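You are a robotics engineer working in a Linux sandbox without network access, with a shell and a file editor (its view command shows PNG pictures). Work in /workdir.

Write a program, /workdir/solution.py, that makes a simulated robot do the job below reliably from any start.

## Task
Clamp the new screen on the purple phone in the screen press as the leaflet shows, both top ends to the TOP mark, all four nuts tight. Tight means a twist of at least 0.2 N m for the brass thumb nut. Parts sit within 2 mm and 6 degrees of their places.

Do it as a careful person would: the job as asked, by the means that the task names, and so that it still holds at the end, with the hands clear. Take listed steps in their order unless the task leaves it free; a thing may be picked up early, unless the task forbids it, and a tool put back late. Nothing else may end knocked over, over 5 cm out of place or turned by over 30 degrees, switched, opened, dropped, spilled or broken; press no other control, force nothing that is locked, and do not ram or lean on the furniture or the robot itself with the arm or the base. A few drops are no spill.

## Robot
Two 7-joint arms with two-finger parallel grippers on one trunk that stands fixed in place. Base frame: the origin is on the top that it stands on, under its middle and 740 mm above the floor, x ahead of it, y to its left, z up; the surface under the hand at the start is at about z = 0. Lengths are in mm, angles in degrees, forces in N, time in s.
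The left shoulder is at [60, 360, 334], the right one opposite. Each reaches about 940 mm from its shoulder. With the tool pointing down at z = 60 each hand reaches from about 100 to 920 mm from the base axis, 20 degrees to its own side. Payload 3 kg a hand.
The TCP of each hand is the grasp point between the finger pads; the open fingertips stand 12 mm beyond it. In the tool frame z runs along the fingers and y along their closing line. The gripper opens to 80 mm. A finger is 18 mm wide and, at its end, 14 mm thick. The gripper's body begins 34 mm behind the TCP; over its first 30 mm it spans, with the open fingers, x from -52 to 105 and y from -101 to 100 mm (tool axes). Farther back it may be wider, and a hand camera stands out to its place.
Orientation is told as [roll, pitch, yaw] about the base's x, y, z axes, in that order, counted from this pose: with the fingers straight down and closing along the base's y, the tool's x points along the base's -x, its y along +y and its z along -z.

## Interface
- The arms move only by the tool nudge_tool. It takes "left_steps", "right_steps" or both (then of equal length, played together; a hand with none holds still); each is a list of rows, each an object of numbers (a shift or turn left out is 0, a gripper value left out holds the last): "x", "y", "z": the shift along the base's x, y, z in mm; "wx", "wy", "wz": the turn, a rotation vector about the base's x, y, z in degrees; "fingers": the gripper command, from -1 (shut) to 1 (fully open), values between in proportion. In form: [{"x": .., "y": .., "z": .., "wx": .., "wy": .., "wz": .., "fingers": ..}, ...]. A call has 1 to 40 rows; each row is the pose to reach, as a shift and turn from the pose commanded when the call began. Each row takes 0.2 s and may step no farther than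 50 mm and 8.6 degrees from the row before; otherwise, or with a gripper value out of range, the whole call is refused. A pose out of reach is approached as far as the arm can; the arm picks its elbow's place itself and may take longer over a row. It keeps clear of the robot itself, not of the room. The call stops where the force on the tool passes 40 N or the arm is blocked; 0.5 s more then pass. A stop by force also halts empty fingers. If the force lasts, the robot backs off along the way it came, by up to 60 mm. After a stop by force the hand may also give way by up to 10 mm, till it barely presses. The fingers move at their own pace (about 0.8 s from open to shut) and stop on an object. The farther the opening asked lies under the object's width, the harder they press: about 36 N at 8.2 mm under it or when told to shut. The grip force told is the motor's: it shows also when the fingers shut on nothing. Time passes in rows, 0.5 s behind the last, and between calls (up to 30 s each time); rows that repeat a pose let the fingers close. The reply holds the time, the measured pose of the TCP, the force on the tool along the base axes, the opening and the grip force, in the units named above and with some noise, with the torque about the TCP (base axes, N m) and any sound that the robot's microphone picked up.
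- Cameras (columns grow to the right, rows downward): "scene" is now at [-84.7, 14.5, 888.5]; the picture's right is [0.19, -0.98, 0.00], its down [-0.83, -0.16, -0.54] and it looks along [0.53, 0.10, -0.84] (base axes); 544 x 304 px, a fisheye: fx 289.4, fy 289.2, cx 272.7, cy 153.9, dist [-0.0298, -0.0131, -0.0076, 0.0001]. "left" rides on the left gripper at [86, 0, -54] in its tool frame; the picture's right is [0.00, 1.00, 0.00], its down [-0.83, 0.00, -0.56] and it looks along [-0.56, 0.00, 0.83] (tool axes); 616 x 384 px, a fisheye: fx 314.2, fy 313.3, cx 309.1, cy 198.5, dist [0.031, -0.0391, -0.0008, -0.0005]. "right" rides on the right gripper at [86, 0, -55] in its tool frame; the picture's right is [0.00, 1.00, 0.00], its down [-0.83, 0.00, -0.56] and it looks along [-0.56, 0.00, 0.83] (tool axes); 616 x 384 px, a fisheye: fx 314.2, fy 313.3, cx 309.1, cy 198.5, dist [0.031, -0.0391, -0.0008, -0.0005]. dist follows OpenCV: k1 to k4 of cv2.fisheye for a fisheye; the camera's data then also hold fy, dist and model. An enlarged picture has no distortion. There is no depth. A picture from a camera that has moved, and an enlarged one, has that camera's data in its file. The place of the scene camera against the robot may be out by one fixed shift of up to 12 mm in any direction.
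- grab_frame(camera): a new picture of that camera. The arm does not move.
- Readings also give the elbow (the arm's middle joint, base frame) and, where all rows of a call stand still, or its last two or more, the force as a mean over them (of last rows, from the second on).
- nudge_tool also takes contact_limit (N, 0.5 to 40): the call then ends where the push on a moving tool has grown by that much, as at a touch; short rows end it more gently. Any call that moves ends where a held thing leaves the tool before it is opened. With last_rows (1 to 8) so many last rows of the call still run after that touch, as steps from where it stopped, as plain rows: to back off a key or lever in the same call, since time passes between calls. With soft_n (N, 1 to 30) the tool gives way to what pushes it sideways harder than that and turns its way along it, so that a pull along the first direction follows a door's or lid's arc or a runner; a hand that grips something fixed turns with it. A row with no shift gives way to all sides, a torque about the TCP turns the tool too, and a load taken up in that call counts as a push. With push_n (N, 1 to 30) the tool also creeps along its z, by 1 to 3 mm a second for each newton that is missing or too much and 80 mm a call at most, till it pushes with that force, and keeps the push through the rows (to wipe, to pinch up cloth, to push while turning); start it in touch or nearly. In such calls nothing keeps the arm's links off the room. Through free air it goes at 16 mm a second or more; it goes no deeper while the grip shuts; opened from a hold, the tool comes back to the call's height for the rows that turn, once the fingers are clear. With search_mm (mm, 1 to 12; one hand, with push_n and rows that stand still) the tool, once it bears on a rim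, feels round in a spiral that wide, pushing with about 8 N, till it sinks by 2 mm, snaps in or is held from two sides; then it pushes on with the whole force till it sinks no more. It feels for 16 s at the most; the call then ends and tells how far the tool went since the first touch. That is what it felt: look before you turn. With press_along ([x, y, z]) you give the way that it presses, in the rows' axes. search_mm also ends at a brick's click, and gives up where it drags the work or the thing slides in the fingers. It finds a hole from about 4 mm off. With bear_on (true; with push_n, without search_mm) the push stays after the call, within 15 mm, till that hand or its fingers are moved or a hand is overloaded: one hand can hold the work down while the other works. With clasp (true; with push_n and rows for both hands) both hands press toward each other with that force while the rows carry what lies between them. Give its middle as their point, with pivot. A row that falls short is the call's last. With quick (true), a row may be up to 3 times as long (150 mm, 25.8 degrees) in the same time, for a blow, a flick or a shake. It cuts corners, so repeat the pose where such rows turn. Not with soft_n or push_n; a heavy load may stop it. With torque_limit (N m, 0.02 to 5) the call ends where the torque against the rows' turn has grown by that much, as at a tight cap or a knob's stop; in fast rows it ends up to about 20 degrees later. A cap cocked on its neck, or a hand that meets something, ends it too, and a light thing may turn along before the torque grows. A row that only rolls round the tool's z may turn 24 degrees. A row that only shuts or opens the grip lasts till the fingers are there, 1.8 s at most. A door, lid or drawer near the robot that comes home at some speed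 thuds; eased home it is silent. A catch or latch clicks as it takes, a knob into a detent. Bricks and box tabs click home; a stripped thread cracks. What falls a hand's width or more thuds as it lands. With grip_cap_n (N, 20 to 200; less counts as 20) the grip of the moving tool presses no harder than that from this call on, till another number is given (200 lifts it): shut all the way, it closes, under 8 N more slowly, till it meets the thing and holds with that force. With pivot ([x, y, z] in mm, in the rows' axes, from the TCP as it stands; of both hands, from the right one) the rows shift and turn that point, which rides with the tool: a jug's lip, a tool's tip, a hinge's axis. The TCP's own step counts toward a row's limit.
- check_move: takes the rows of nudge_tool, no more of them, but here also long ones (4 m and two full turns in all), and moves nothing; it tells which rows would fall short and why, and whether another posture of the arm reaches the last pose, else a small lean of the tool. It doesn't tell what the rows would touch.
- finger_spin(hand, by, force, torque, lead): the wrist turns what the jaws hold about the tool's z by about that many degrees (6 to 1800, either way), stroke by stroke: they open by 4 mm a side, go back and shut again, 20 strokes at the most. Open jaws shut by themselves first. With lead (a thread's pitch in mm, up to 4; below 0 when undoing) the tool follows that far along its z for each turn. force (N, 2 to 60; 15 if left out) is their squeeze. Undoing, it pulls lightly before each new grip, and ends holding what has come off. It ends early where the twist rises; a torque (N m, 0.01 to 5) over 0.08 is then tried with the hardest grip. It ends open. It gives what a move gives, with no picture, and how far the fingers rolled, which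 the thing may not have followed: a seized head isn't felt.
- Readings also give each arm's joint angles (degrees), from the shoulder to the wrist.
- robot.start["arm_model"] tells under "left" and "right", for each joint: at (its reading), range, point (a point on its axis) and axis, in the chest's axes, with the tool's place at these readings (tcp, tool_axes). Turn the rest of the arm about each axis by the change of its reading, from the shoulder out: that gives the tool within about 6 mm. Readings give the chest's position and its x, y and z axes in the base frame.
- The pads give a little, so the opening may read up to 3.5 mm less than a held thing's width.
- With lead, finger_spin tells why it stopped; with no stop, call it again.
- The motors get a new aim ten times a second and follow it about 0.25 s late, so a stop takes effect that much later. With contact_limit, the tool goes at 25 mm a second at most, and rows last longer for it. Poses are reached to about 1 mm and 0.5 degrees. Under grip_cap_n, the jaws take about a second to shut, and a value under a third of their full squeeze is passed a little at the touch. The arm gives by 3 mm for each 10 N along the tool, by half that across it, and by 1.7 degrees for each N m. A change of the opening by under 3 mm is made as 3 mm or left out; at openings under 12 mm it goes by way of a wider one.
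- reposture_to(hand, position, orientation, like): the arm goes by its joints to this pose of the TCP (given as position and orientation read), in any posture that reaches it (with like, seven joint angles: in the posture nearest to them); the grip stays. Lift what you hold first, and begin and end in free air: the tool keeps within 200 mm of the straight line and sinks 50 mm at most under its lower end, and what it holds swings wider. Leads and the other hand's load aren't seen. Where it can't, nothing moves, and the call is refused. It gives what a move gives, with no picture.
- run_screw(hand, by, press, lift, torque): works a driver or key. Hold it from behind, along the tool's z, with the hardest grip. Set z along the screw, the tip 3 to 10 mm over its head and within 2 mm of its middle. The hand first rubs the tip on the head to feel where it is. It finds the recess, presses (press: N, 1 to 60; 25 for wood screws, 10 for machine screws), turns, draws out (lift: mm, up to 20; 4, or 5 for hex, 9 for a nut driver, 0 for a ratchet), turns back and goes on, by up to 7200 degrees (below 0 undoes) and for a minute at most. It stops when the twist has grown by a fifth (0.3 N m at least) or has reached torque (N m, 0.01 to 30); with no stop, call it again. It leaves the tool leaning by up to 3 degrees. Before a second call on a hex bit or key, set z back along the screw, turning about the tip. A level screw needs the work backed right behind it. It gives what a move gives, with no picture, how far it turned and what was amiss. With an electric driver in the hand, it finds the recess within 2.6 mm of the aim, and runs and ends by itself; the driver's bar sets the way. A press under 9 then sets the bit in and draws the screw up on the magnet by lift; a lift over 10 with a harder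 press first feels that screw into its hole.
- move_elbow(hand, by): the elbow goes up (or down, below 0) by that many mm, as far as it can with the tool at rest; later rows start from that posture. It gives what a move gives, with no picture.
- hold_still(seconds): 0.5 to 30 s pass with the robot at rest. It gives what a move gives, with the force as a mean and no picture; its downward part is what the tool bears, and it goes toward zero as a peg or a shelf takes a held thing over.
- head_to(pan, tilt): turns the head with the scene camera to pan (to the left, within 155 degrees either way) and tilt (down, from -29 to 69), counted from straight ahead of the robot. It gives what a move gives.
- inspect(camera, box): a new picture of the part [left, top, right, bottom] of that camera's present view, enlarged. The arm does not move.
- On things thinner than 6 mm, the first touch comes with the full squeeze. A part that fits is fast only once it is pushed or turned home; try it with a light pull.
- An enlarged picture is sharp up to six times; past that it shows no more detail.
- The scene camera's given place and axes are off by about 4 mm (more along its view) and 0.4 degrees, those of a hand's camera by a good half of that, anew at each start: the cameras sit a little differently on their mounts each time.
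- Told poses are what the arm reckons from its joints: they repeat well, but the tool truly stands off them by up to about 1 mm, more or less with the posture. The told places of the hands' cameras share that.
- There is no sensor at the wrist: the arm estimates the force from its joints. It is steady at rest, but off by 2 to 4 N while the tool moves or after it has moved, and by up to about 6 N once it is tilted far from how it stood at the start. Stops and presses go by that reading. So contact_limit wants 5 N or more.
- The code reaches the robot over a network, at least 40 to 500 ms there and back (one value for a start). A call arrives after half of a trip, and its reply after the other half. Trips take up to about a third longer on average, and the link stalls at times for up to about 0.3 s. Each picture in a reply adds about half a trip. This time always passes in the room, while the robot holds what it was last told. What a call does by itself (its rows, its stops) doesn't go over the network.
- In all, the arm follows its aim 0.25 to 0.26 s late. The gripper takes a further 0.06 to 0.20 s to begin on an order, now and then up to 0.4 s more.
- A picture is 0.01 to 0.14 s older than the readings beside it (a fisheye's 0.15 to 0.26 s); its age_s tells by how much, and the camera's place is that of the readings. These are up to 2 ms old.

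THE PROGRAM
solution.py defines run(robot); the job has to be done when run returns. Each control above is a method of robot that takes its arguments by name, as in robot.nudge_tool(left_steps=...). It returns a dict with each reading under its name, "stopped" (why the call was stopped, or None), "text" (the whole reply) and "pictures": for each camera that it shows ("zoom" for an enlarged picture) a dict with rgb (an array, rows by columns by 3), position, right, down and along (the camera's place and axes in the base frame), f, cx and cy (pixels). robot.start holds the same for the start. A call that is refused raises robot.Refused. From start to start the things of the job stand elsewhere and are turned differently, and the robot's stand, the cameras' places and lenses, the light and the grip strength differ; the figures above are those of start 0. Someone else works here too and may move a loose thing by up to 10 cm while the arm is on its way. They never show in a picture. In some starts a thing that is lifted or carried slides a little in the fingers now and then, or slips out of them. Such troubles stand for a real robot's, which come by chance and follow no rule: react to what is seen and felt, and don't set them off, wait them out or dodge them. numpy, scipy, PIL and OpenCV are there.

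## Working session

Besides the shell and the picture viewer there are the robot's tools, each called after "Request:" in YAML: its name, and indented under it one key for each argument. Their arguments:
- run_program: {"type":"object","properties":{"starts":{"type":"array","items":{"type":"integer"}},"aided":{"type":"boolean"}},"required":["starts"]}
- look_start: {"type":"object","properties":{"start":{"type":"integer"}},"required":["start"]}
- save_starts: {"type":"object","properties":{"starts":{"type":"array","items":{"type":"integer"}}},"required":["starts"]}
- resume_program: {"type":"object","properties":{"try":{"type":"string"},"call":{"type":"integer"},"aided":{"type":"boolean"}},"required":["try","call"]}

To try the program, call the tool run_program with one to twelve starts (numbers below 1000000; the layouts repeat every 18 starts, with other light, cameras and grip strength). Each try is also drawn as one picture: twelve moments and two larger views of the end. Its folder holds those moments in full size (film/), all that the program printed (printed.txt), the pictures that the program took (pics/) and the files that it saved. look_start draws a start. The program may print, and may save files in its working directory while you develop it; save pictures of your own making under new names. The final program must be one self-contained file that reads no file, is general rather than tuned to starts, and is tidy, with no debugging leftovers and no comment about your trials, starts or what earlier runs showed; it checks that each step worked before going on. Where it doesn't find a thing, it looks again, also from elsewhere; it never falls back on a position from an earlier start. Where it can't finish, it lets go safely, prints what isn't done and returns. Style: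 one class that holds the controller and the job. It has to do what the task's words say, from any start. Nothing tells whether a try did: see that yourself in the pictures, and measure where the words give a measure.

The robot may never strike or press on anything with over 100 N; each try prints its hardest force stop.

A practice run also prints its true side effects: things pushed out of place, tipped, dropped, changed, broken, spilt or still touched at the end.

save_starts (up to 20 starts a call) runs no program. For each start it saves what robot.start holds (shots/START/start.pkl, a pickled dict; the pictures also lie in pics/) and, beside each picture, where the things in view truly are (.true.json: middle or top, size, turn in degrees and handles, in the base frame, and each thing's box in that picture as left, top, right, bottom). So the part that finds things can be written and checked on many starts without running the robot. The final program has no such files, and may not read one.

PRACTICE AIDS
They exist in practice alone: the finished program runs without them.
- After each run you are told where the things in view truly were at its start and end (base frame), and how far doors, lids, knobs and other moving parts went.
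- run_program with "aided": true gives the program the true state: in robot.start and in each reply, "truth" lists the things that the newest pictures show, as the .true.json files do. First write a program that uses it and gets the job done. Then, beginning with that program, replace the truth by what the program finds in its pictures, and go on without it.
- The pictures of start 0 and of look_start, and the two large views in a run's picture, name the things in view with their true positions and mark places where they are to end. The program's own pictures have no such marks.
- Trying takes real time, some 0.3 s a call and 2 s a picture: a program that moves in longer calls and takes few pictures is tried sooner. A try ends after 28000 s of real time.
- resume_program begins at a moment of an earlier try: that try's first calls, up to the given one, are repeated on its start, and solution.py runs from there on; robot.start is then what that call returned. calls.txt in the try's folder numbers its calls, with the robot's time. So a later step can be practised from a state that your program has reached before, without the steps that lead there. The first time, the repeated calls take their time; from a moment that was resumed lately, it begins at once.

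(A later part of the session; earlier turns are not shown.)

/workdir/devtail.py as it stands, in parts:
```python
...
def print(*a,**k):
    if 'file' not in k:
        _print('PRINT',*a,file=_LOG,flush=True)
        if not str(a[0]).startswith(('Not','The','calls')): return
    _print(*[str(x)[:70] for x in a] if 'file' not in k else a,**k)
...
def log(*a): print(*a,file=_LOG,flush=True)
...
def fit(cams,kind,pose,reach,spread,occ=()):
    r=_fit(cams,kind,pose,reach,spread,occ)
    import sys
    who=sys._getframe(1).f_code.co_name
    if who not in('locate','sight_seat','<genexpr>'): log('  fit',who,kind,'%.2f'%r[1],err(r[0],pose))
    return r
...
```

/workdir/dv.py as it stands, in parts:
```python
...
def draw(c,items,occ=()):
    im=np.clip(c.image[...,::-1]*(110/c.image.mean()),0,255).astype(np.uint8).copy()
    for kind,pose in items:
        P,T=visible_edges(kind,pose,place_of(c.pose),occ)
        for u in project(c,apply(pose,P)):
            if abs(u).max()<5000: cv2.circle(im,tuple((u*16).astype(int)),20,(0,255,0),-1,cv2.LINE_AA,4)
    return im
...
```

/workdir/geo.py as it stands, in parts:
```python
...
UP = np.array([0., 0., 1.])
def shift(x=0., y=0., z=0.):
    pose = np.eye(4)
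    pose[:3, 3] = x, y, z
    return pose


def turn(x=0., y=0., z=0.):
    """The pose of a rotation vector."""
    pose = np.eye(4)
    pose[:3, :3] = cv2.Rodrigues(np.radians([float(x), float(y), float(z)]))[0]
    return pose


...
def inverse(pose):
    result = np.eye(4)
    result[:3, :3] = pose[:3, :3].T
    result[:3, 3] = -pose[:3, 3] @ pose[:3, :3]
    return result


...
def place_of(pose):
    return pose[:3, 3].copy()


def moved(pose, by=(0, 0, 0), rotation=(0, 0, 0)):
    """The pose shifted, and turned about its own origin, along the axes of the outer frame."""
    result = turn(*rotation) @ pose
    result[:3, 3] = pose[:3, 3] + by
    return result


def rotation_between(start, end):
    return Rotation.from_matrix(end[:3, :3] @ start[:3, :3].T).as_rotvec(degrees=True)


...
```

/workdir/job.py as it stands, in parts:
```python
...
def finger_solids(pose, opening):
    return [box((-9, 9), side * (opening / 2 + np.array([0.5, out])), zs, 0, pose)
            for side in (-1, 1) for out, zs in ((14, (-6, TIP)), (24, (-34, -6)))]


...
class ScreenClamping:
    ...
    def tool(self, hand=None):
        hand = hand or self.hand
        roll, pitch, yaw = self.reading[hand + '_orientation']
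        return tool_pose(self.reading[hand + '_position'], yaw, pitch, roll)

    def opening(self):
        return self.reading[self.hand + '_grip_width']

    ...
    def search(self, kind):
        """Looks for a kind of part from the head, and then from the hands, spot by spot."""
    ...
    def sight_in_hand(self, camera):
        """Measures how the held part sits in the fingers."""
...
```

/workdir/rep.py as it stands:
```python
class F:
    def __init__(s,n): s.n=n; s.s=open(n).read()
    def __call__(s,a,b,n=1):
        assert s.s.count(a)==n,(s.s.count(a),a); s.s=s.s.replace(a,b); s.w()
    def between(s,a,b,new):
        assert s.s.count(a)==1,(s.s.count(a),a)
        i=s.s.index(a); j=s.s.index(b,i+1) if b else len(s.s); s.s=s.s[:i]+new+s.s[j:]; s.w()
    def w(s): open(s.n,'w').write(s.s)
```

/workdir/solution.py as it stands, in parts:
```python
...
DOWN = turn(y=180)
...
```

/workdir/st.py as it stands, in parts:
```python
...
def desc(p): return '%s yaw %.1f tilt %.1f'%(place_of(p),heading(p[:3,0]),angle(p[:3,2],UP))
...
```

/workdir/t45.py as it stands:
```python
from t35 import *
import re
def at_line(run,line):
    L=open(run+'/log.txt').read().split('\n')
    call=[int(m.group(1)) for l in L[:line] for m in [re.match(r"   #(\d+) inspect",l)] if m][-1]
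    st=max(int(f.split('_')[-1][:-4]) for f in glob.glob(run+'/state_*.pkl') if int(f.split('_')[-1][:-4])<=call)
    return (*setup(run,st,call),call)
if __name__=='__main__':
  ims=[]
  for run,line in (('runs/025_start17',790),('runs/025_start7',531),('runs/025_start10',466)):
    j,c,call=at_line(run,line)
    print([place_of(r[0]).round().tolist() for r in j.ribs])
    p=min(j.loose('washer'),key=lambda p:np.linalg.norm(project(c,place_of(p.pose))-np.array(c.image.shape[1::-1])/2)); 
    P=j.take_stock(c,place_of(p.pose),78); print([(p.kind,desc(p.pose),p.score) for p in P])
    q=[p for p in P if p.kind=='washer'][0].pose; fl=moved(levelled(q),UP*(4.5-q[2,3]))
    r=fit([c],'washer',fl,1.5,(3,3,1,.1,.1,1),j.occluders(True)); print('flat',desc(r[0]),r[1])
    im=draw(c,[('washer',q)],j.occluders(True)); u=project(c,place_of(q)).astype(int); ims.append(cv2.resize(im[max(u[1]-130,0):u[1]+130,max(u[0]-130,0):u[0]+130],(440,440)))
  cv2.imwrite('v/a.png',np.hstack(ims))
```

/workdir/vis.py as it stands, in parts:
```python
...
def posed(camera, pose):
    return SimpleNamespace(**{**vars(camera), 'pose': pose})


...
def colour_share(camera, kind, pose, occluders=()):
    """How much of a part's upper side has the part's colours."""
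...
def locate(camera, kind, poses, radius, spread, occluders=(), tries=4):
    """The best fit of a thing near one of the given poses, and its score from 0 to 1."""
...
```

```bash
cd /workdir && python - <<'E'
import re,glob,numpy as np
for f in sorted(glob.glob('runs/02[02345]_start*/log.txt')):
    for i,l in enumerate(open(f)):
        m=re.match(r'INHAND (\w+) d\[(.*?)\] r\[(.*?)\]',l)
        if m:
            d=np.array(m.group(2).split(),float); r=np.array(m.group(3).split(),float)
            if np.linalg.norm(d)>2.6 or np.abs(r).max()>3: print(f[5:-8],i+1,m.group(1),d.round(1),r.round(1))
E
```

```text
020_start0 648 nut [ 0.  -0.  -0.1] [-0.6  4.   0. ]
020_start1 164 pad [ 1.9  0.6 -2.2] [ 0.  -1.1  0.1]
020_start1 444 washer [ 5.6  1.6 -2.2] [ 0.4 -0.  -0. ]
020_start1 537 washer [ 4.7  0.3 -2.2] [ 0.7 -4.3 -0.1]
020_start1 711 nut [ 0.   1.5 -2.8] [-0.1 -0.1 -0. ]
020_start13 426 bar [ 0.   0.1 -2.8] [ 0.  -3.9 -0.2]
020_start14 92 phone [ 2.1 -0.1 -2. ] [ 0.1 -4.9 -0. ]
020_start14 98 phone [-0.3  0.1  0.5] [0.1 3.5 0. ]
020_start14 164 pad [ 1.7 -0.3 -3. ] [ 0.  -1.   0.2]
020_start2 147 pad [ 1.7  0.  -2.3] [ 0.  -1.1 -0. ]
020_start2 433 bar [-2.  -0.1  1.8] [0.  1.5 0.1]
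020_start3 147 pad [ 2.1 -0.4 -2.8] [-0.  -1.1 -0.5]
020_start7 401 bar [ 2.5  2.  -1.4] [-0.  -0.2 -0.4]
020_start9 142 pad [ 1.9  0.  -2.2] [-0.  -1.1 -0.4]
020_start9 446 washer [0.6 1.3 1.4] [ 0.5 -6.2  0. ]
020_start9 478 washer [-0.   1.5  1.6] [ 0.8 -7.2  0. ]
020_start9 509 washer [ 0.7 -0.5  1.8] [-0.  -6.6 -0. ]
022_start10 196 sleeve [0.  0.5 0.7] [-0.   3.2  0. ]
022_start13 755 nut [-0.  -0.9 -3. ] [ 0.   1.1 -0. ]
022_start14 84 phone [ 0.5 -0.   0.2] [ 0.  -3.6 -0.1]
022_start4 450 bar [ 1.   1.1 -2.4] [-0.   0.2 -0.1]
022_start4 525 washer [-0.  -0.4  1. ] [-0.  -5.1  0.4]
022_start5 75 phone [-1.9 -0.3 -3.3] [ 0.  -0.4 -0.2]
022_start5 83 phone [ 1.2 -0.  -0.4] [ 0.  -4.1 -0.3]
022_start5 89 phone [ 1.1  0.1 -1.6] [0.  3.4 0.4]
022_start5 152 pad [-0.3 -0.5 -3.8] [0.  0.3 0.1]
022_start6 368 bar [-1.6  2.2 -0.3] [ 0.  -0.3  0. ]
022_start6 440 washer [-0.   1.4  0.8] [-0.  -3.7  0.2]
022_start7 400 bar [ 2.3  1.5 -1. ] [ 0.  -0.3 -0. ]
022_start8 403 washer [ 0.  -1.3  0.7] [-0.   7.6  0.4]
022_start8 437 washer [ 0.  -0.7  1.2] [-0.  -3.9  0.2]
022_start9 306 bar [ 1.9 -0.2  0.3] [-0.  -3.2  0.3]
022_start9 396 washer [0.  2.2 1.8] [ 0.  -3.8 -0.3]
022_start9 430 washer [0.  2.1 1.5] [ 0.   3.2 -0.2]
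023_start14 428 screen [-0.2 -0.   0.4] [-0.   4.2  0.1]
023_start14 459 screen [-0.2  0.   0.2] [ 0.   3.2 -0. ]
023_start14 581 screen [-0.4 -0.   0.7] [-0.  5.  0.]
023_start14 612 screen [-0.1 -0.2  0.5] [-0.   4.5  0. ]
023_start14 643 screen [-0.3  0.3 -0.2] [-0.   3.5  0. ]
023_start14 674 screen [ 0.3 -0.1 -0.4] [-0.   3.1 -0.1]
023_start14 734 screen [ 0.2 -0.1  0.1] [-0.   4.   0.1]
023_start14 888 screen [0.5 0.5 0.4] [ 0.   4.9 -0.1]
023_start14 911 screen [ 0.4 -0.2 -0.4] [ 0.   8.7 -0.1]
023_start14 953 screen [-0.2 -0.   0.2] [ 0.   4.8 -0.3]
023_start14 984 screen [-0.1  0.2 -0.2] [ 0.   4.4 -0.1]
023_start14 1015 screen [ 0.1  0.3 -0.4] [-0.   3.7  0.1]
023_start14 1046 screen [-0.2 -0.2 -0.4] [ 0.   3.5 -0. ]
023_start14 1106 screen [-0.1  0.1  0.7] [ 0.   5.1 -0.2]
023_start14 1137 screen [-0.4 -0.2  0.6] [ 0.   4.6 -0.2]
023_start14 1168 screen [-0.   0.1  0.4] [ 0.   4.4 -0. ]
023_start14 1199 screen [-0.2  0.2 -0.2] [0.  3.9 0. ]
023_start14 1259 screen [ 0.2 -0.   0.6] [ 0.   4.8 -0.1]
023_start14 1290 screen [ 0.2 -0.5  0.2] [ 0.   4.4 -0.1]
023_start14 1321 screen [ 0.6 -0.2 -0.1] [-0.   4.3 -0. ]
023_start14 1352 screen [ 0.  -0.4 -0.4] [ 0.   3.8 -0.1]
023_start14 1412 screen [-0.1  0.3  0.2] [-0.   5.1  0. ]
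023_start14 1474 screen [-0.   0.  -0.1] [-0.  5. -0.]
023_start14 1505 screen [-0.1 -0.1 -0.2] [-0.   5.1 -0. ]
023_start14 1628 screen [0.4 0.3 0.5] [0.  3.8 0. ]
023_start14 1659 screen [ 0.2 -0.   0.7] [0.  3.2 0. ]
023_start14 1783 screen [0.  0.1 0.3] [ 0.   4.5 -0.2]
023_start14 1814 screen [0.  0.5 0.5] [ 0.   3.5 -0. ]
023_start17 462 screen [ 0.9 -0.6  2.7] [-0.  -2.2 -0.2]
023_start8 828 screen [-0.6 -2.2  2.4] [-0.   1.4 -0.2]
023_start8 836 screen [-0.1  0.1 -0.1] [ 0.  -3.8  0. ]
023_start8 867 screen [ 0.1  0.1 -0.1] [-0.  -4.4  0.2]
023_start8 898 screen [ 0.5  0.  -0.7] [ 0.  -5.5 -0. ]
023_start8 929 screen [ 0.1  0.  -0.6] [ 0.  -4.8  0.2]
023_start8 1043 screen [-0.3 -0.4  0.3] [-0.  -3.9 -0. ]
023_start8 1074 screen [ 0.1  0.1 -0.3] [-0.  -3.9  0. ]
023_start8 1105 screen [-0.1  0.3 -0. ] [-0.  -4.5  0. ]
023_start8 1136 screen [ 0.3 -0.5 -0.7] [-0.  -4.8  0.2]
024_start1 447 washer [0.  0.4 1.1] [-0.   6.3  0.6]
024_start6 514 washer [-0.   0.6  0.9] [  0.2 -24.8   2.6]
024_start7 366 bar [ 1.   1.3 -2.7] [-0.   0.8 -0.3]
024_start9 486 washer [0.  1.3 3.4] [-0.  -1.   0.1]
025_start0 574 washer [ 0.  -0.1  3.5] [ 0.  -0.8  0.1]
025_start1 140 pad [-9.7 -0.6 -3.5] [-0.  -0.7 -0.1]
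025_start1 151 pad [ 8.9  1.1 -2.1] [0.  0.4 0.3]
025_start1 427 bar [-0.   2.  -2.8] [-0.  -0.3  0. ]
025_start1 494 washer [0.  1.6 2.1] [ 0.  -0.7 -0.3]
025_start1 905 nut [-0.   0.4 -2.8] [-0.   0.3  0. ]
025_start17 335 bar [ 0.3 -0.3 -3.1] [ 0.  -0.1 -0. ]
025_start2 529 washer [5.4 1.1 1.9] [ 0.  -1.  -0.1]
025_start2 763 nut [ 0.   2.  -1.8] [ 0.  -2.3 -0.2]
025_start4 170 pad [-10.3  -0.1  -2.7] [ 0.  -3.8 -0.1]
025_start4 181 pad [10.1 -0.3 -1.5] [-0.   0.1  0. ]
025_start4 604 washer [ 1.3 -0.9  2.9] [-0.   2.3  0.1]
025_start4 753 washer [-0.   0.8  2.6] [ 0. -1. -0.]
025_start6 404 washer [0.  1.7 2. ] [ 0.  -0.2  0. ]
025_start6 437 washer [-0.   1.7  0.1] [ 0.  -4.8 -0. ]
025_start6 1472 nut [0.  0.8 3.5] [-0.   0.9 -0.7]
025_start7 68 phone [-0.2 -0.7 -4.7] [ 0.   0.3 -0.1]
025_start7 367 bar [ 1.   0.9 -2.5] [-0.   0.8 -0.7]
025_start7 439 washer [-1.3 -0.8  2.3] [ 0.   1.6 -0.3]
```

```bash
cd /workdir && cat > t49.py <<'E'
from t45 import *
ims=[]
for run,line in (('runs/025_start1',140),('runs/025_start4',170)):
    j,c,call=at_line(run,line)
    fr=j.tool()@DOWN; c2=posed(c,inverse(fr)@c.pose); fingers=finger_solids(DOWN,j.opening())
    yaw=0 if '1' in run[-1] else 180
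    for x,z in ((0,-9.3),(-10,-13),(-1,-15),(0,-12),(0,-18)):
        p,s=fit([c2],'squeezed pad',shift(x,0,z)@turn(z=yaw),2,(4,2,3,1,6,1),fingers); print(run,x,z,desc(p),'%.2f'%s,colour_share(c2,'pad',p,fingers))
        if (x,z) in ((-10,-13),(-1,-15)): ims.append(cv2.resize(draw(c2,[('squeezed pad',p)],fingers),(600,600)))
cv2.imwrite('v/a.png',np.vstack([np.hstack(ims[:2]),np.hstack(ims[2:])]))
E
python t49.py
```

```text
runs/025_start1 0 -9.3 [  1.42   0.25 -10.65] yaw 0.0 tilt 0.7 0.41 1.0
runs/025_start1 -10 -13 [ -9.85  -0.73 -13.03] yaw -0.1 tilt 0.7 0.74 1.0
runs/025_start1 -1 -15 [ -0.81   0.29 -15.9 ] yaw 0.0 tilt 0.4 0.85 1.0
runs/025_start1 0 -12 [ -0.83  -0.69 -13.44] yaw -0.1 tilt 0.2 0.63 1.0
runs/025_start1 0 -18 [ -0.8    0.29 -15.91] yaw 0.0 tilt 0.4 0.84 1.0
runs/025_start4 0 -9.3 [  2.65   0.47 -10.6 ] yaw -179.8 tilt 1.4 0.46 1.0
runs/025_start4 -10 -13 [-10.27  -0.76 -14.51] yaw -179.9 tilt 0.5 0.68 1.0
runs/025_start4 -1 -15 [ -0.29  -0.68 -14.91] yaw 179.8 tilt 0.1 0.83 1.0
runs/025_start4 0 -12 [ -0.5   -0.44 -13.93] yaw -179.5 tilt 0.6 0.78 1.0
runs/025_start4 0 -18 [  1.35   0.52 -19.07] yaw -179.8 tilt 0.2 0.59 1.0
```

View /workdir/v/a.png

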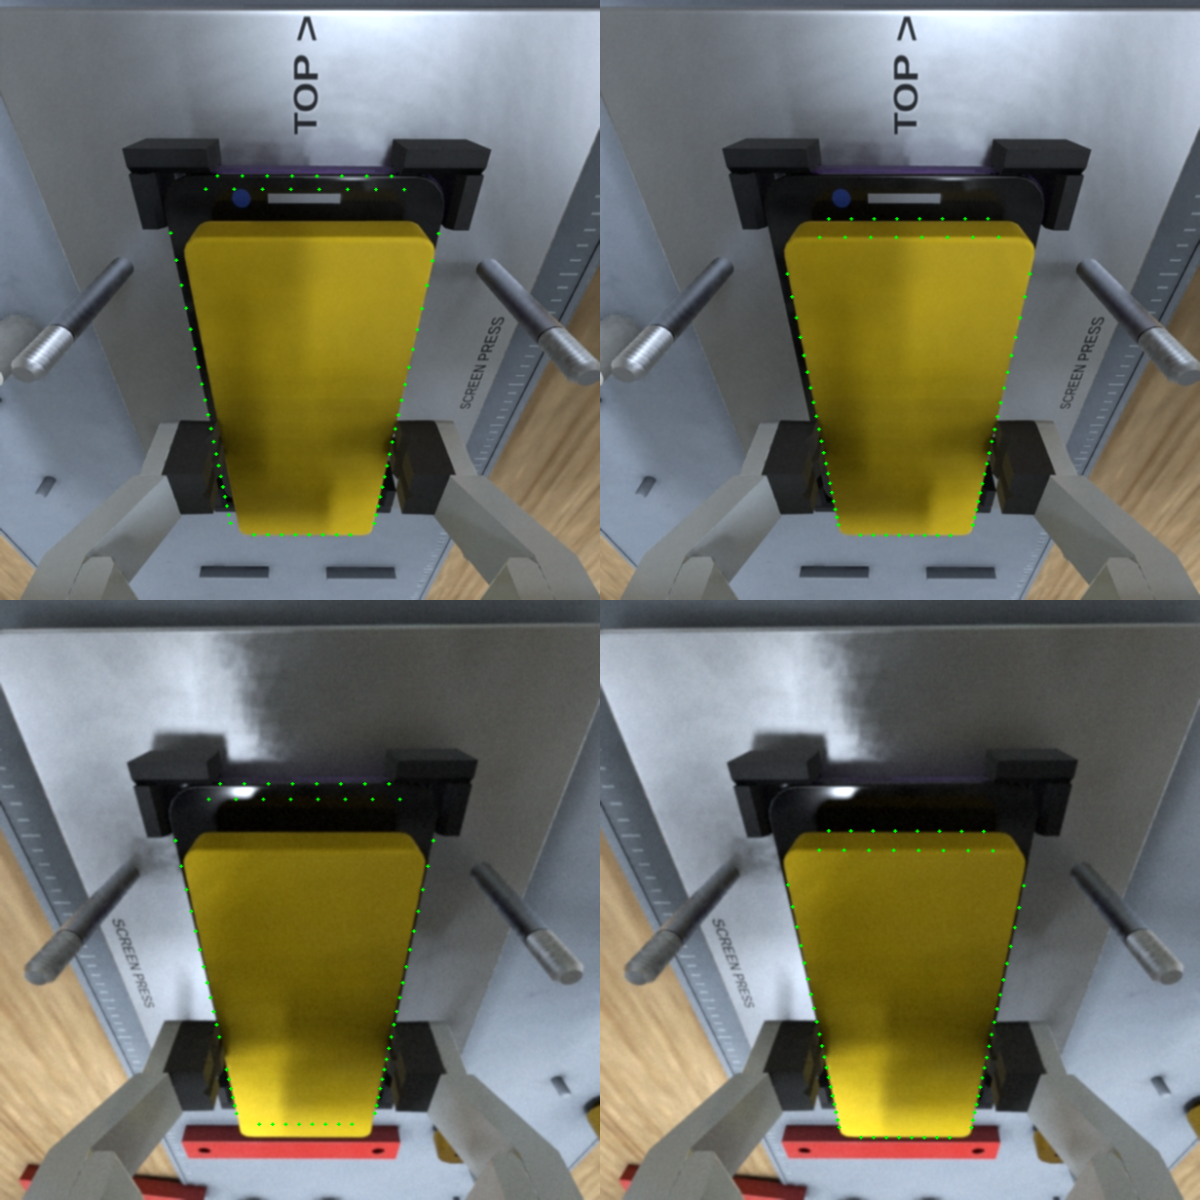

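```bash
cd /workdir && python - <<'E'
from rep import F
f=F('job.py')
f('''        poses = [moved(expected, UP * z, (roll, pitch, 0)) for z in (0, -3, 3) for pitch in (0, -4, 4, -9, 9, -16, 16) for roll in rolls]
''','''        poses = [moved(expected, UP * z, (roll, pitch, 0))
                 for z, pitch, roll in itertools.product((3, 0, -2, -4, -6, -8), (0, -4, 4, -9, 9, -16, 16), rolls)]
''')
f("slid, better = locate(camera, kind, poses, 12, (4, 2, 3, max(1, *rolls), 6, 1), fingers)","slid, better = locate(camera, kind, poses, 12, (4, 2, 3, max(1, *rolls), 6, 1), fingers, 6)")
E
cat > t50.py <<'E'
from t45 import *
import sys
def cases():
    for f in sorted(glob.glob('runs/02[245]_start*/log.txt')):
        L=open(f).read().split('\n')
        for i,l in enumerate(L):
            m=re.match(r'INHAND (\w+) d\[(.*?)\] r\[(.*?)\] now \[(.*?)\] yaw (\S+) tilt (\S+)',l)
            if m:
                d=np.array(m.group(2).split(),float); r=np.array(m.group(3).split(),float); now=np.array(m.group(4).split(),float)
                s=float(L[i-1].split()[-7] if 0 else re.search(r' (\d\.\d\d) d\[',L[i-1]).group(1))
                if float(m.group(6))<8 and (s<.7 or np.linalg.norm(d)>2.6): yield f[:-8],i+1,m.group(1),d,r,now,float(m.group(5)),s
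for run,line,kind,d,r,now,yaw,s in cases():
    j,c,call=at_line(run,line)
    j.held=SimpleNamespace(kind=kind); e=shift(*(now-d))@turn(z=yaw); j.grasp=inverse(e)@DOWN
    t=time.process_time()
    try: j.sight_in_hand(c)
    except RuntimeError as x: print(x)
    n=DOWN@inverse(j.grasp)
    print(run[5:],line,kind,s,'old',d.round(1),r.round(1),'new',(place_of(n)-place_of(e)).round(1),rotation_between(e,n).round(1),'%.1fs'%(time.process_time()-t))
E
python t50.py
```

```text
022_start10 74 phone 0.67 old [-0.2  0.2 -0. ] [-0. -0. -0.] new [-0.1  0.2 -0.1] [-0.  -0.1 -0.1] 0.2s
022_start10 196 sleeve 0.66 old [0.  0.5 0.7] [-0.   3.2  0. ] new [-0.   0.5  0.7] [ 0.   3.4 -0. ] 0.2s
022_start10 434 washer 0.66 old [-0.  -0.8  0.4] [-0.  -0.8  0.1] new [-1.4  0.7  4.1] [-0.  -0.9  0.1] 0.2s
022_start10 470 washer 0.64 old [-0.  -0.4  1. ] [-0.  -0.3 -0. ] new [-0.  -0.4  1. ] [-0.  -0.3 -0. ] 0.1s
022_start10 505 washer 0.55 old [ 0.  -1.   1.5] [-0.  -0.1 -0. ] new [-0.  -1.   1.5] [-0.   0.1 -0.3] 0.2s
022_start10 774 nut 0.61 old [-0.  -1.6  0.7] [0.  0.2 0. ] new [-0.  -1.6  0.7] [ 0.  -0.2  0. ] 0.1s
022_start12 412 washer 0.33 old [0.  0.6 2. ] [ 0.  -0.2  0. ] new [0.  0.6 2. ] [ 0.  -0.1  0. ] 0.2s
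022_start12 447 washer 0.41 old [-0.   1.4  1.5] [ 0.   1.2 -0.6] new [-0.   1.4  1.5] [ 0.   1.4 -0.3] 0.2s
022_start12 519 washer 0.6 old [-0.   0.6  1. ] [ 0.  -0.3 -0.2] new [0.  0.6 1. ] [ 0.  -0.3 -0.2] 0.2s
022_start13 75 phone 0.69 old [ 0.4 -0.1 -0.2] [ 0.  -0.4 -0. ] new [ 0.3 -0.1 -0.2] [ 0.  -0.5  0.1] 0.2s
022_start13 418 washer 0.58 old [-0.  -0.1  1.3] [-0.  -1.3  0.3] new [-0.   0.5 -1.7] [-0.  -0.7  0.4] 0.2s
022_start13 455 washer 0.64 old [-0.  -0.2  1.5] [-0.  -1.6  0.3] new [ 0.  -0.1  1.5] [-0.  -1.3  0. ] 0.2s
022_start13 755 nut 0.4 old [-0.  -0.9 -3. ] [ 0.   1.1 -0. ] new [-0.  -0.9 -3. ] [ 0.   1.1 -0. ] 0.1s
022_start16 78 phone 0.67 old [ 0.2 -0.2 -0.2] [ 0.  -0.2  0. ] new [ 0.2 -0.2 -0.2] [ 0.  -0.1 -0. ] 0.2s
022_start16 383 washer 0.69 old [ 0.  -0.2  0.2] [-0.  -0.3  0.1] new [-0.  -0.2  0.2] [-0.  -0.2 -0. ] 0.2s
022_start16 478 washer 0.49 old [-0.   0.3  0.9] [ 0.   0.5 -0.1] new [-0.   0.2  0.9] [ 0.   0.1 -0.8] 0.2s
022_start4 205 sleeve 0.56 old [ 0.  -1.1  1.3] [-0.   0.3  0. ] new [ 0.  -1.1  1.3] [-0.   0.5  0. ] 0.1s
022_start4 318 sleeve 0.52 old [0.  0.5 2.2] [ 0.   0.7 -0. ] new [-0.   0.5  2.2] [0.  0.6 0. ] 0.1s
022_start4 450 bar 0.53 old [ 1.   1.1 -2.4] [-0.   0.2 -0.1] new [ 1.   1.1 -2.4] [-0.   0.2 -0. ] 0.2s
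022_start4 489 washer 0.6 old [ 0.  -0.6  1.6] [-0.  -0.4  0.2] new [-0.  -0.6  1.6] [-0.  -0.1 -0.3] 0.1s
022_start4 525 washer 0.63 old [-0.  -0.4  1. ] [-0.  -5.1  0.4] new [ 0.  -0.4  1. ] [-0.  -4.9  0.4] 0.1s
022_start4 595 washer 0.67 old [ 0.  -1.1  0.6] [-0.  -0.4 -0. ] new [-0.  -1.1  0.6] [-0.  -0.2 -0. ] 0.1s
022_start5 83 phone 0.46 old [ 1.2 -0.  -0.4] [ 0.  -4.1 -0.3] new [0.9 0.1 0.1] [-0.   7.7  0.2] 0.2s
022_start5 152 pad 0.55 old [-0.3 -0.5 -3.8] [0.  0.3 0.1] new [-0.3 -0.5 -3.8] [ 0.   0.3 -0.1] 0.1s
022_start5 475 washer 0.58 old [ 0.  -0.2  0.9] [-0.  -0.1 -0. ] new [-0.  -0.3  0.9] [-0.  -0.5  0.5] 0.2s
022_start5 511 washer 0.55 old [-0.  -0.4  1.1] [-0.  -0.4  0.5] new [-0.  -0.4  1.1] [-0.  -0.1 -0. ] 0.1s
022_start6 69 phone 0.69 old [-0.   0.4 -1. ] [ 0.  -0.3 -0.1] new [-0.1  0.4 -1. ] [0. 0. 0.] 0.2s
022_start6 77 phone 0.66 old [ 0.5 -0.1  0.1] [-0.1 -0.1 -0.4] new [ 0.5 -0.1  0.1] [-0.1 -0.2 -0. ] 0.2s
022_start6 368 bar 0.52 old [-1.6  2.2 -0.3] [ 0.  -0.3  0. ] new [-1.6  2.2 -0.3] [ 0.  -0.3 -0. ] 0.2s
022_start6 405 washer 0.49 old [-0.   1.1  1.3] [ 0.   0.3 -0.4] new [-0.   1.1  1.3] [ 0.   0.4 -0.1] 0.2s
022_start6 440 washer 0.63 old [-0.   1.4  0.8] [-0.  -3.7  0.2] new [0.  1.4 0.8] [-0.  -3.8 -0.1] 0.2s
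022_start6 475 washer 0.48 old [0.  1.3 1.4] [ 0.   0.1 -0.4] new [-0.   1.2  1.4] [ 0.  -0.4 -0.8] 0.2s
022_start6 515 washer 0.51 old [-0.   1.7  1.2] [ 0.  -1.2 -0.5] new [0.  1.7 1.2] [ 0.  -0.9 -0.5] 0.2s
022_start7 76 phone 0.69 old [ 0.1  0.  -0.1] [-0.   0.1 -0. ] new [0.  0.1 0. ] [ 0.  -0.1  0. ] 0.2s
022_start7 438 washer 0.68 old [-0.  -1.3  0.6] [-0.  -0.5  0.4] new [-0.  -1.3  0.6] [-0.  -0.5  0.2] 0.2s
022_start7 507 washer 0.62 old [-0.  -1.3  0.6] [-0.  -1.1  0.4] new [-0.  -1.3  0.6] [-0.  -0.7 -0.1] 0.2s
022_start7 564 washer 0.53 old [ 0.  -1.1  1.5] [-0.  -0.4 -0.1] new [-0.  -1.1  1.5] [-0. -0. -0.] 0.1s
022_start8 73 phone 0.69 old [-0.1  0.  -0.3] [ 0.1  0.  -0.4] new [-0.1  0.  -0.2] [ 0.1  0.1 -0. ] 0.3s
022_start8 81 phone 0.68 old [-0.1  0.2 -0.4] [ 0.1 -0.  -0. ] new [-0.1  0.2 -0.4] [0.1 0.  0. ] 0.2s
022_start8 403 washer 0.41 old [ 0.  -1.3  0.7] [-0.   7.6  0.4] new [ 0.  -1.3  0.7] [-0.   7.5  0.4] 0.2s
022_start8 437 washer 0.64 old [ 0.  -0.7  1.2] [-0.  -3.9  0.2] new [-0.  -0.7  1.2] [-0.  -3.7  0.2] 0.2s
022_start8 473 washer 0.48 old [ 0.  -1.1  1.1] [-0.   1.3  0.2] new [-0.  -1.1  1.1] [-0.   1.3  0.2] 0.2s
022_start9 75 phone 0.65 old [ 0.5  0.  -0.5] [-0.1 -0.3 -0.4] new [ 0.5  0.1 -0.5] [-0.1 -0.5 -0. ] 0.3s
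022_start9 306 bar 0.57 old [ 1.9 -0.2  0.3] [-0.  -3.2  0.3] new [ 1.9 -0.2  0.3] [-0.  -3.2  0. ] 0.2s
022_start9 396 washer 0.54 old [0.  2.2 1.8] [ 0.  -3.8 -0.3] new [-0.   2.2  1.8] [ 0.  -3.7  0.2] 0.2s
022_start9 430 washer 0.38 old [0.  2.1 1.5] [ 0.   3.2 -0.2] new [-0.   2.1  1.5] [ 0.   3.6 -0.2] 0.2s
022_start9 467 washer 0.63 old [0.  1.3 0.8] [ 0.   0.7 -0.1] new [0.  1.4 0.8] [ 0.   0.6 -0.7] 0.2s
022_start9 501 washer 0.59 old [-0.   1.4  0.8] [ 0.   0.8 -0.3] new [0.  1.4 0.8] [ 0.   1.2 -0.1] 0.2s
024_start0 69 phone 0.67 old [-0.1 -0.2  0.2] [ 0.   0.2 -0. ] new [-0.1 -0.2  0.2] [-0.   0.2 -0. ] 0.3s
024_start0 77 phone 0.63 old [ 0.2 -0.2 -0.2] [ 0.1 -2.5 -0. ] new [ 0.2 -0.2 -0.2] [ 0.1 -2.3  0. ] 0.2s
024_start0 83 phone 0.67 old [ 0.4  0.2 -0.5] [-0.   1.2  0.1] new [ 0.4  0.2 -0.5] [-0.  -0.9 -0.3] 0.2s
024_start0 89 phone 0.69 old [-0.1  0.  -0.1] [-0.   0.4  0. ] new [-0.2  0.1  0. ] [-0.  -0.7 -0. ] 0.2s
024_start0 180 sleeve 0.63 old [ 0.  -0.6  1.5] [ 0.   0.7 -0. ] new [ 0.  -0.6  1.5] [-0.   0.9  0. ] 0.1s
024_start1 447 washer 0.41 old [0.  0.4 1.1] [-0.   6.3  0.6] new [-0.   0.4  1.1] [-0.   6.4  0.6] 0.2s
024_start12 211 sleeve 0.39 old [ 0.  -0.4  1.9] [ 0.   0.7 -0. ] new [-0.  -0.4  1.9] [-0.   0.8  0. ] 0.2s
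024_start17 118 phone 0.67 old [ 0.4 -0.1 -0.2] [-0.  -0.2  0.1] new [ 0.4 -0.1 -0.3] [-0.   0.3 -0.1] 0.2s
024_start6 99 phone 0.69 old [ 0.1  0.2 -0.2] [0.  0.1 0.1] new [ 0.1  0.2 -0.2] [-0.   0.1  0. ] 0.2s
024_start6 107 phone 0.68 old [ 0.2  0.2 -0.5] [ 0.  -0.6 -0.1] new [ 0.2  0.2 -0.5] [-0.  -0.5 -0. ] 0.2s
024_start6 358 bar 0.67 old [-0.2  1.7 -0.5] [ 0.  -0.5 -0.1] new [ 0.1  1.6 -0.9] [ 0.  -0.8  0.1] 0.2s
024_start6 390 bar 0.44 old [-1.3  1.9 -0.6] [ 0.  -0.7 -0.3] new [-1.2  1.9 -0.1] [ 0.  -0.3  0. ] 0.2s
024_start6 498 washer 0.63 old [0.  1.1 0.2] [-0.  -0.5  0.4] new [-0.   1.1  0.2] [-0.  -0.5  0.3] 0.1s
024_start7 76 phone 0.66 old [ 0.3 -0.2  0.2] [-0.  -1.1 -0.2] new [-0.3 -0.2  0.3] [-0.1 -0.3 -0.1] 0.3s
024_start7 404 washer 0.67 old [ 0.  -0.8  0.7] [-0.  -0.5  0.4] new [ 0.  -0.7  0.7] [-0.  -0.5  0.1] 0.2s
024_start9 75 phone 0.66 old [-0.  -0.  -0.2] [ 0.  -0.2 -0.1] new [-0.   0.  -0.2] [ 0.  -0.2  0.1] 0.2s
024_start9 486 washer 0.4 old [0.  1.3 3.4] [-0.  -1.   0.1] new [0.  1.3 3.4] [-0.  -1.  -0.1] 0.2s
025_start0 78 phone 0.59 old [ 0.6 -0.2  0. ] [-0.  -3.  -0.1] new [ 0.2 -0.3 -0.1] [ 0.  -1.6 -0.1] 0.2s
025_start0 84 phone 0.67 old [ 0.1  0.  -0.2] [ 0.   1.3 -0. ] new [-0.1  0.  -0.1] [-0.  -1.4 -0.1] 0.2s
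025_start0 90 phone 0.67 old [-0. -0.  0.] [-0.   0.1 -0.1] new [-0.2 -0.1  0.1] [-0.  -1.3 -0.2] 0.2s
025_start0 96 phone 0.68 old [-0.  -0.1  0.1] [-0.   0.4  0.1] new [-0.1 -0.1  0.1] [-0. -1.  0.] 0.2s
025_start0 101 phone 0.68 old [ 0.   0.1 -0. ] [-0.   0.1 -0. ] new [-0.   0.1  0. ] [-0. -1.  0.] 0.2s
025_start0 109 phone 0.66 old [-0.3 -0.2 -0.4] [ 0.  -0.2 -0.1] new [-0.2 -0.1  0. ] [-0.1 -0.8  0.4] 0.2s
025_start0 268 sleeve 0.34 old [0.  1.  2.2] [-0.   1.3  0. ] new [-0.   1.   2.2] [-0.   1.3 -0. ] 0.2s
025_start0 574 washer 0.43 old [ 0.  -0.1  3.5] [ 0.  -0.8  0.1] new [ 0.  -0.1  3.5] [ 0.  -0.9  0.1] 0.2s
025_start1 81 phone 0.69 old [0.  0.2 0.2] [-0.   0.6 -0.7] new [ 0.4 -0.  -0.2] [-0.1  0.2 -0.5] 0.3s
025_start1 140 pad 0.42 old [-9.7 -0.6 -3.5] [-0.  -0.7 -0.1] new [-0.6  0.4 -6.4] [0.  0.4 0.2] 0.1s
025_start1 151 pad 0.63 old [ 8.9  1.1 -2.1] [0.  0.4 0.3] new [ 8.9  1.1 -2.1] [ 0.  -0.3 -0. ] 0.1s
025_start1 304 sleeve 0.46 old [-0.   0.2  1.6] [ 0.   0.6 -0. ] new [0.  0.2 1.6] [ 0.   0.5 -0. ] 0.2s
025_start1 427 bar 0.52 old [-0.   2.  -2.8] [-0.  -0.3  0. ] new [ 1.5  3.9 -4.7] [ 0.  -0.6  0.2] 0.2s
025_start1 457 bar 0.59 old [ 0.5  1.8 -0.3] [ 0.  -0.2 -0.2] new [ 0.5  1.8 -0.3] [ 0.  -0.2  0. ] 0.2s
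025_start1 494 washer 0.4 old [0.  1.6 2.1] [ 0.  -0.7 -0.3] new [0.  1.6 2.1] [ 0.  -0.3  0.1] 0.1s
025_start1 530 washer 0.32 old [0.  1.6 2. ] [ 0.  -0.7  0.1] new [0.  1.6 2. ] [ 0.  -0.8 -0.3] 0.1s
025_start1 905 nut 0.24 old [-0.   0.4 -2.8] [-0.   0.3  0. ] new [ 0.   0.4 -2.8] [-0.   0.4  0. ] 0.1s
025_start10 79 phone 0.67 old [-0.2 -0.2 -0.3] [-0.  -0.1  0. ] new [-0.3 -0.1 -0.2] [-0.  -0.1  0.1] 0.2s
025_start10 208 sleeve 0.63 old [-0.   0.2  1.7] [-0.   1.5  0. ] new [0.  0.3 1.7] [-0.   1.4  0. ] 0.2s
025_start10 514 washer 0.66 old [-0.  -0.2  0.9] [-0.  -0.2 -0. ] new [-0.  -0.2  0.9] [-0.  -0.3  0.2] 0.1s
025_start17 335 bar 0.51 old [ 0.3 -0.3 -3.1] [ 0.  -0.1 -0. ] new [ 0.3 -0.3 -3.8] [-0.  -0.8  0. ] 0.2s
025_start17 464 washer 0.65 old [ 0.  -0.2  1.3] [-0.  -0.7  0.3] new [-0.  -0.3  1.3] [-0.  -0.2  0.3] 0.2s
025_start17 749 washer 0.42 old [0.  0.2 2.3] [-0.  -1.1 -0.1] new [-0.   0.2  2.3] [-0.  -1.2 -0.2] 0.2s
025_start2 424 washer 0.49 old [-1.2  0.3 -0.9] [ 0.  -2.3 -0.2] new [-0.6  0.2 -1.4] [ 0.  -2.9 -0.3] 0.2s
025_start2 462 washer 0.64 old [0.  0.3 0.4] [ 0.  -0.2 -0.2] new [0.  0.3 0.4] [ 0.  -0.3 -0.5] 0.2s
025_start2 529 washer 0.23 old [5.4 1.1 1.9] [ 0.  -1.  -0.1] new [5.1 1.1 2.1] [ 0.  -0.9  0. ] 0.2s
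025_start4 170 pad 0.33 old [-10.3  -0.1  -2.7] [ 0.  -3.8 -0.1] new [ 0.4 -0.4 -5.7] [-0.  -0.2  0. ] 0.1s
025_start4 181 pad 0.65 old [10.1 -0.3 -1.5] [-0.   0.1  0. ] new [10.8 -0.7 -2.2] [-0.  -3.7 -0. ] 0.1s
025_start4 289 sleeve 0.52 old [-0.   0.5  1.6] [ 0.   0.4 -0. ] new [-0.   0.5  1.6] [ 0.   0.4 -0. ] 0.2s
025_start4 604 washer 0.27 old [ 1.3 -0.9  2.9] [-0.   2.3  0.1] new [ 1.6 -0.9  2.6] [-0.   2.2  0. ] 0.2s
025_start4 684 washer 0.69 old [ 0.  -1.4  1.3] [-0.  -0.8  0.1] new [ 0.  -1.5  1.3] [-0.  -0.7 -0.1] 0.1s
025_start4 753 washer 0.44 old [-0.   0.8  2.6] [ 0. -1. -0.] new [0.4 0.8 2.3] [ 0.  -1.6 -0. ] 0.2s
025_start6 78 phone 0.69 old [-0.2 -0.3 -0. ] [ 0.  -0.4  0.1] new [-0.2 -0.3 -0. ] [ 0.  -0.4 -0. ] 0.2s
025_start6 193 sleeve 0.66 old [-0.  -1.7  1.6] [-0.   0.2  0. ] new [ 0.  -1.6  1.6] [-0.2  0.1  0. ] 0.2s
025_start6 261 sleeve 0.29 old [-0.3  2.1 -0.8] [ 0.  1. -0.] new [-0.3  2.1 -0.9] [0. 1. 0.] 0.2s
025_start6 404 washer 0.47 old [0.  1.7 2. ] [ 0.  -0.2  0. ] new [-0.   1.7  2. ] [ 0.  -0.2  0. ] 0.2s
025_start6 437 washer 0.69 old [-0.   1.7  0.1] [ 0.  -4.8 -0. ] new [0.  1.7 0.1] [ 0.  -5.1 -0. ] 0.2s
025_start6 472 washer 0.64 old [-0.  -1.2  1.1] [-0.   0.2 -0.2] new [ 0.  -1.2  1.1] [-0.   0.3  0. ] 0.2s
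025_start6 851 washer 0.66 old [ 0.  -1.3  1.3] [-0.  -1.4 -0. ] new [ 0.  -1.3  1.3] [-0.  -1.5  0.1] 0.2s
025_start6 1323 nut 0.55 old [-0.   1.5 -0.9] [-0.  -1.6 -0. ] new [-0.   1.5 -0.9] [-0.  -1.5 -0. ] 0.1s
025_start7 68 phone 0.45 old [-0.2 -0.7 -4.7] [ 0.   0.3 -0.1] new [-0.  -0.6 -4.8] [ 0. -0. -0.] 0.2s
025_start7 439 washer 0.41 old [-1.3 -0.8  2.3] [ 0.   1.6 -0.3] new [-1.2 -0.8  2.3] [ 0.   1.5 -0.3] 0.2s
```

```bash
cd /workdir && python summ2.py 025 0 10 1 2 | cut -c1-900
```

```text
025_start0 
  washer,38,-52: L445 LAND 4/4 ; 
  nut,38,-52: L595 nut is not where it was; L647 LAND 3/4 [44,138,-5] t180 [345,71,-7] t21; L701 LAND 4/4 [44,138,-5] t180 [345,71,-7] t21; L715 nut is not where it was; L770 LAND 3/4 [93,3,6] t0 [44,138,-5] t180 [345,71,-7] t21; 
  nut,-38,-52: L862 stager; L880 stager; L917 stager; L954 nut has moved; L963 stagel; L1027 LAND 1/2 ; L1068 LAND 2/2 [-109,-16,-5] t180; L1079 stager; L1102 nut is not where it was; L1109 stager; L1139 stagel; L1145 nut has moved; L1161 nut is not where it was; L1176 nut is not where it was; L1188 nut is not where it was; L1196 stagel
025_start1 
  pad,0,0: L164 pad is not seen to sit in its place; 
  sleeve,-38,52: L249 sleeve has moved; 
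  sleeve,38,52: L327 sleeve is not where it was; L343 a move (right: held thing left tool; L352 LAND 1/1 ; 
  nut,-38,52: L690 LAND 3/3 ; L724 LAND 3/3 ; L753 LAND 3/3 ; L767 nut is not where it was; L817 LAND 2/3 [-5,109,-5] t180; L829 stager; L869 LAND 3/3 ; L884 nut is not where it was; 
  nut,-38,-52: L935 DRAG nut [ 345.91 -147.25   17.06] yaw 94.4 tilt 90.1; L950 DRAG nut [ 356.45 -147.03   15.28] yaw 94.2 tilt 90.0; L970 stager
025_start2 
  sleeve,38,52: L265 stager; 
  nut,38,-52: L570 LAND 4/4 [86,-30,6] t0; L606 LAND 4/4 [112,-44,-6] t180; L661 LAND 4/4 [23,-134,-4] t90 [112,-44,-6] t180; L697 LAND 4/4 [23,-134,-4] t90 [112,-44,-6] t180; L735 LAND 4/4 [23,-134,-4] t90 [112,-44,-6] t180; 
  nut,-38,-52: L820 stagel; L852 stager; L870 stager; 
  nut,38,52: L922 DRAG nut [128.54  12.34  10.24] yaw -131.6 tilt 89.7; L934 DRAG nut [138.44  24.12   7.5 ] yaw 102.3 tilt 0.0
025_start10 
  washer,-38,52: L454 LAND 3/3 [87,11,0] t0; L466 DRAG washer [ 324.92 -101.35   15.41] yaw 79.8 tilt 12.2; L478 DRAG washer [ 320.58 -117.85    9.76] yaw -103.0 tilt 38.4; L489 DRAG washer [ 322.47 -116.51    8.44] yaw 86.2 tilt 34.1; 
  nut,38,-52: L615 a move (left: held thing left tool; L630 LAND 4/4 [299,-101,-8] t18; 
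  nut,-38,52: L679 a move (left: held thing left tool; L690 LAND 3/3 [299,-101,-8] t18; 
  nut,-38,-52: L757 LAND 2/2 [299,-101,-8] t18; L796 LAND 2/2 [299,-101,-8] t18; L812 nut is not where it was; L841 LAND 2/2 [299,-101,-8] t18; L856 nut is not where it was; L863 DRAG nut [261.99 -17.97  22.5 ] yaw -102.3 tilt 0.0; L874 stager; L914 LAND 2/2 [299,-101,-8] t18; L929 nut is not where it was; L968 LAND 2/2 [299,-101,-8] t18; L984 nut is not where it was; L992 stager; L1001 a move (right: held thing left tool; L1025 LAND 1/2 [299,-101,-8] t18; L1044 stagel; L1084 stagel; L1098 a move (left: arm was blocked; L1114 stagel; L1130 a move (left: arm was blocked (forearm on something outside); ; L1169 stager; 
  nut,38,52: L1273 stagel
```

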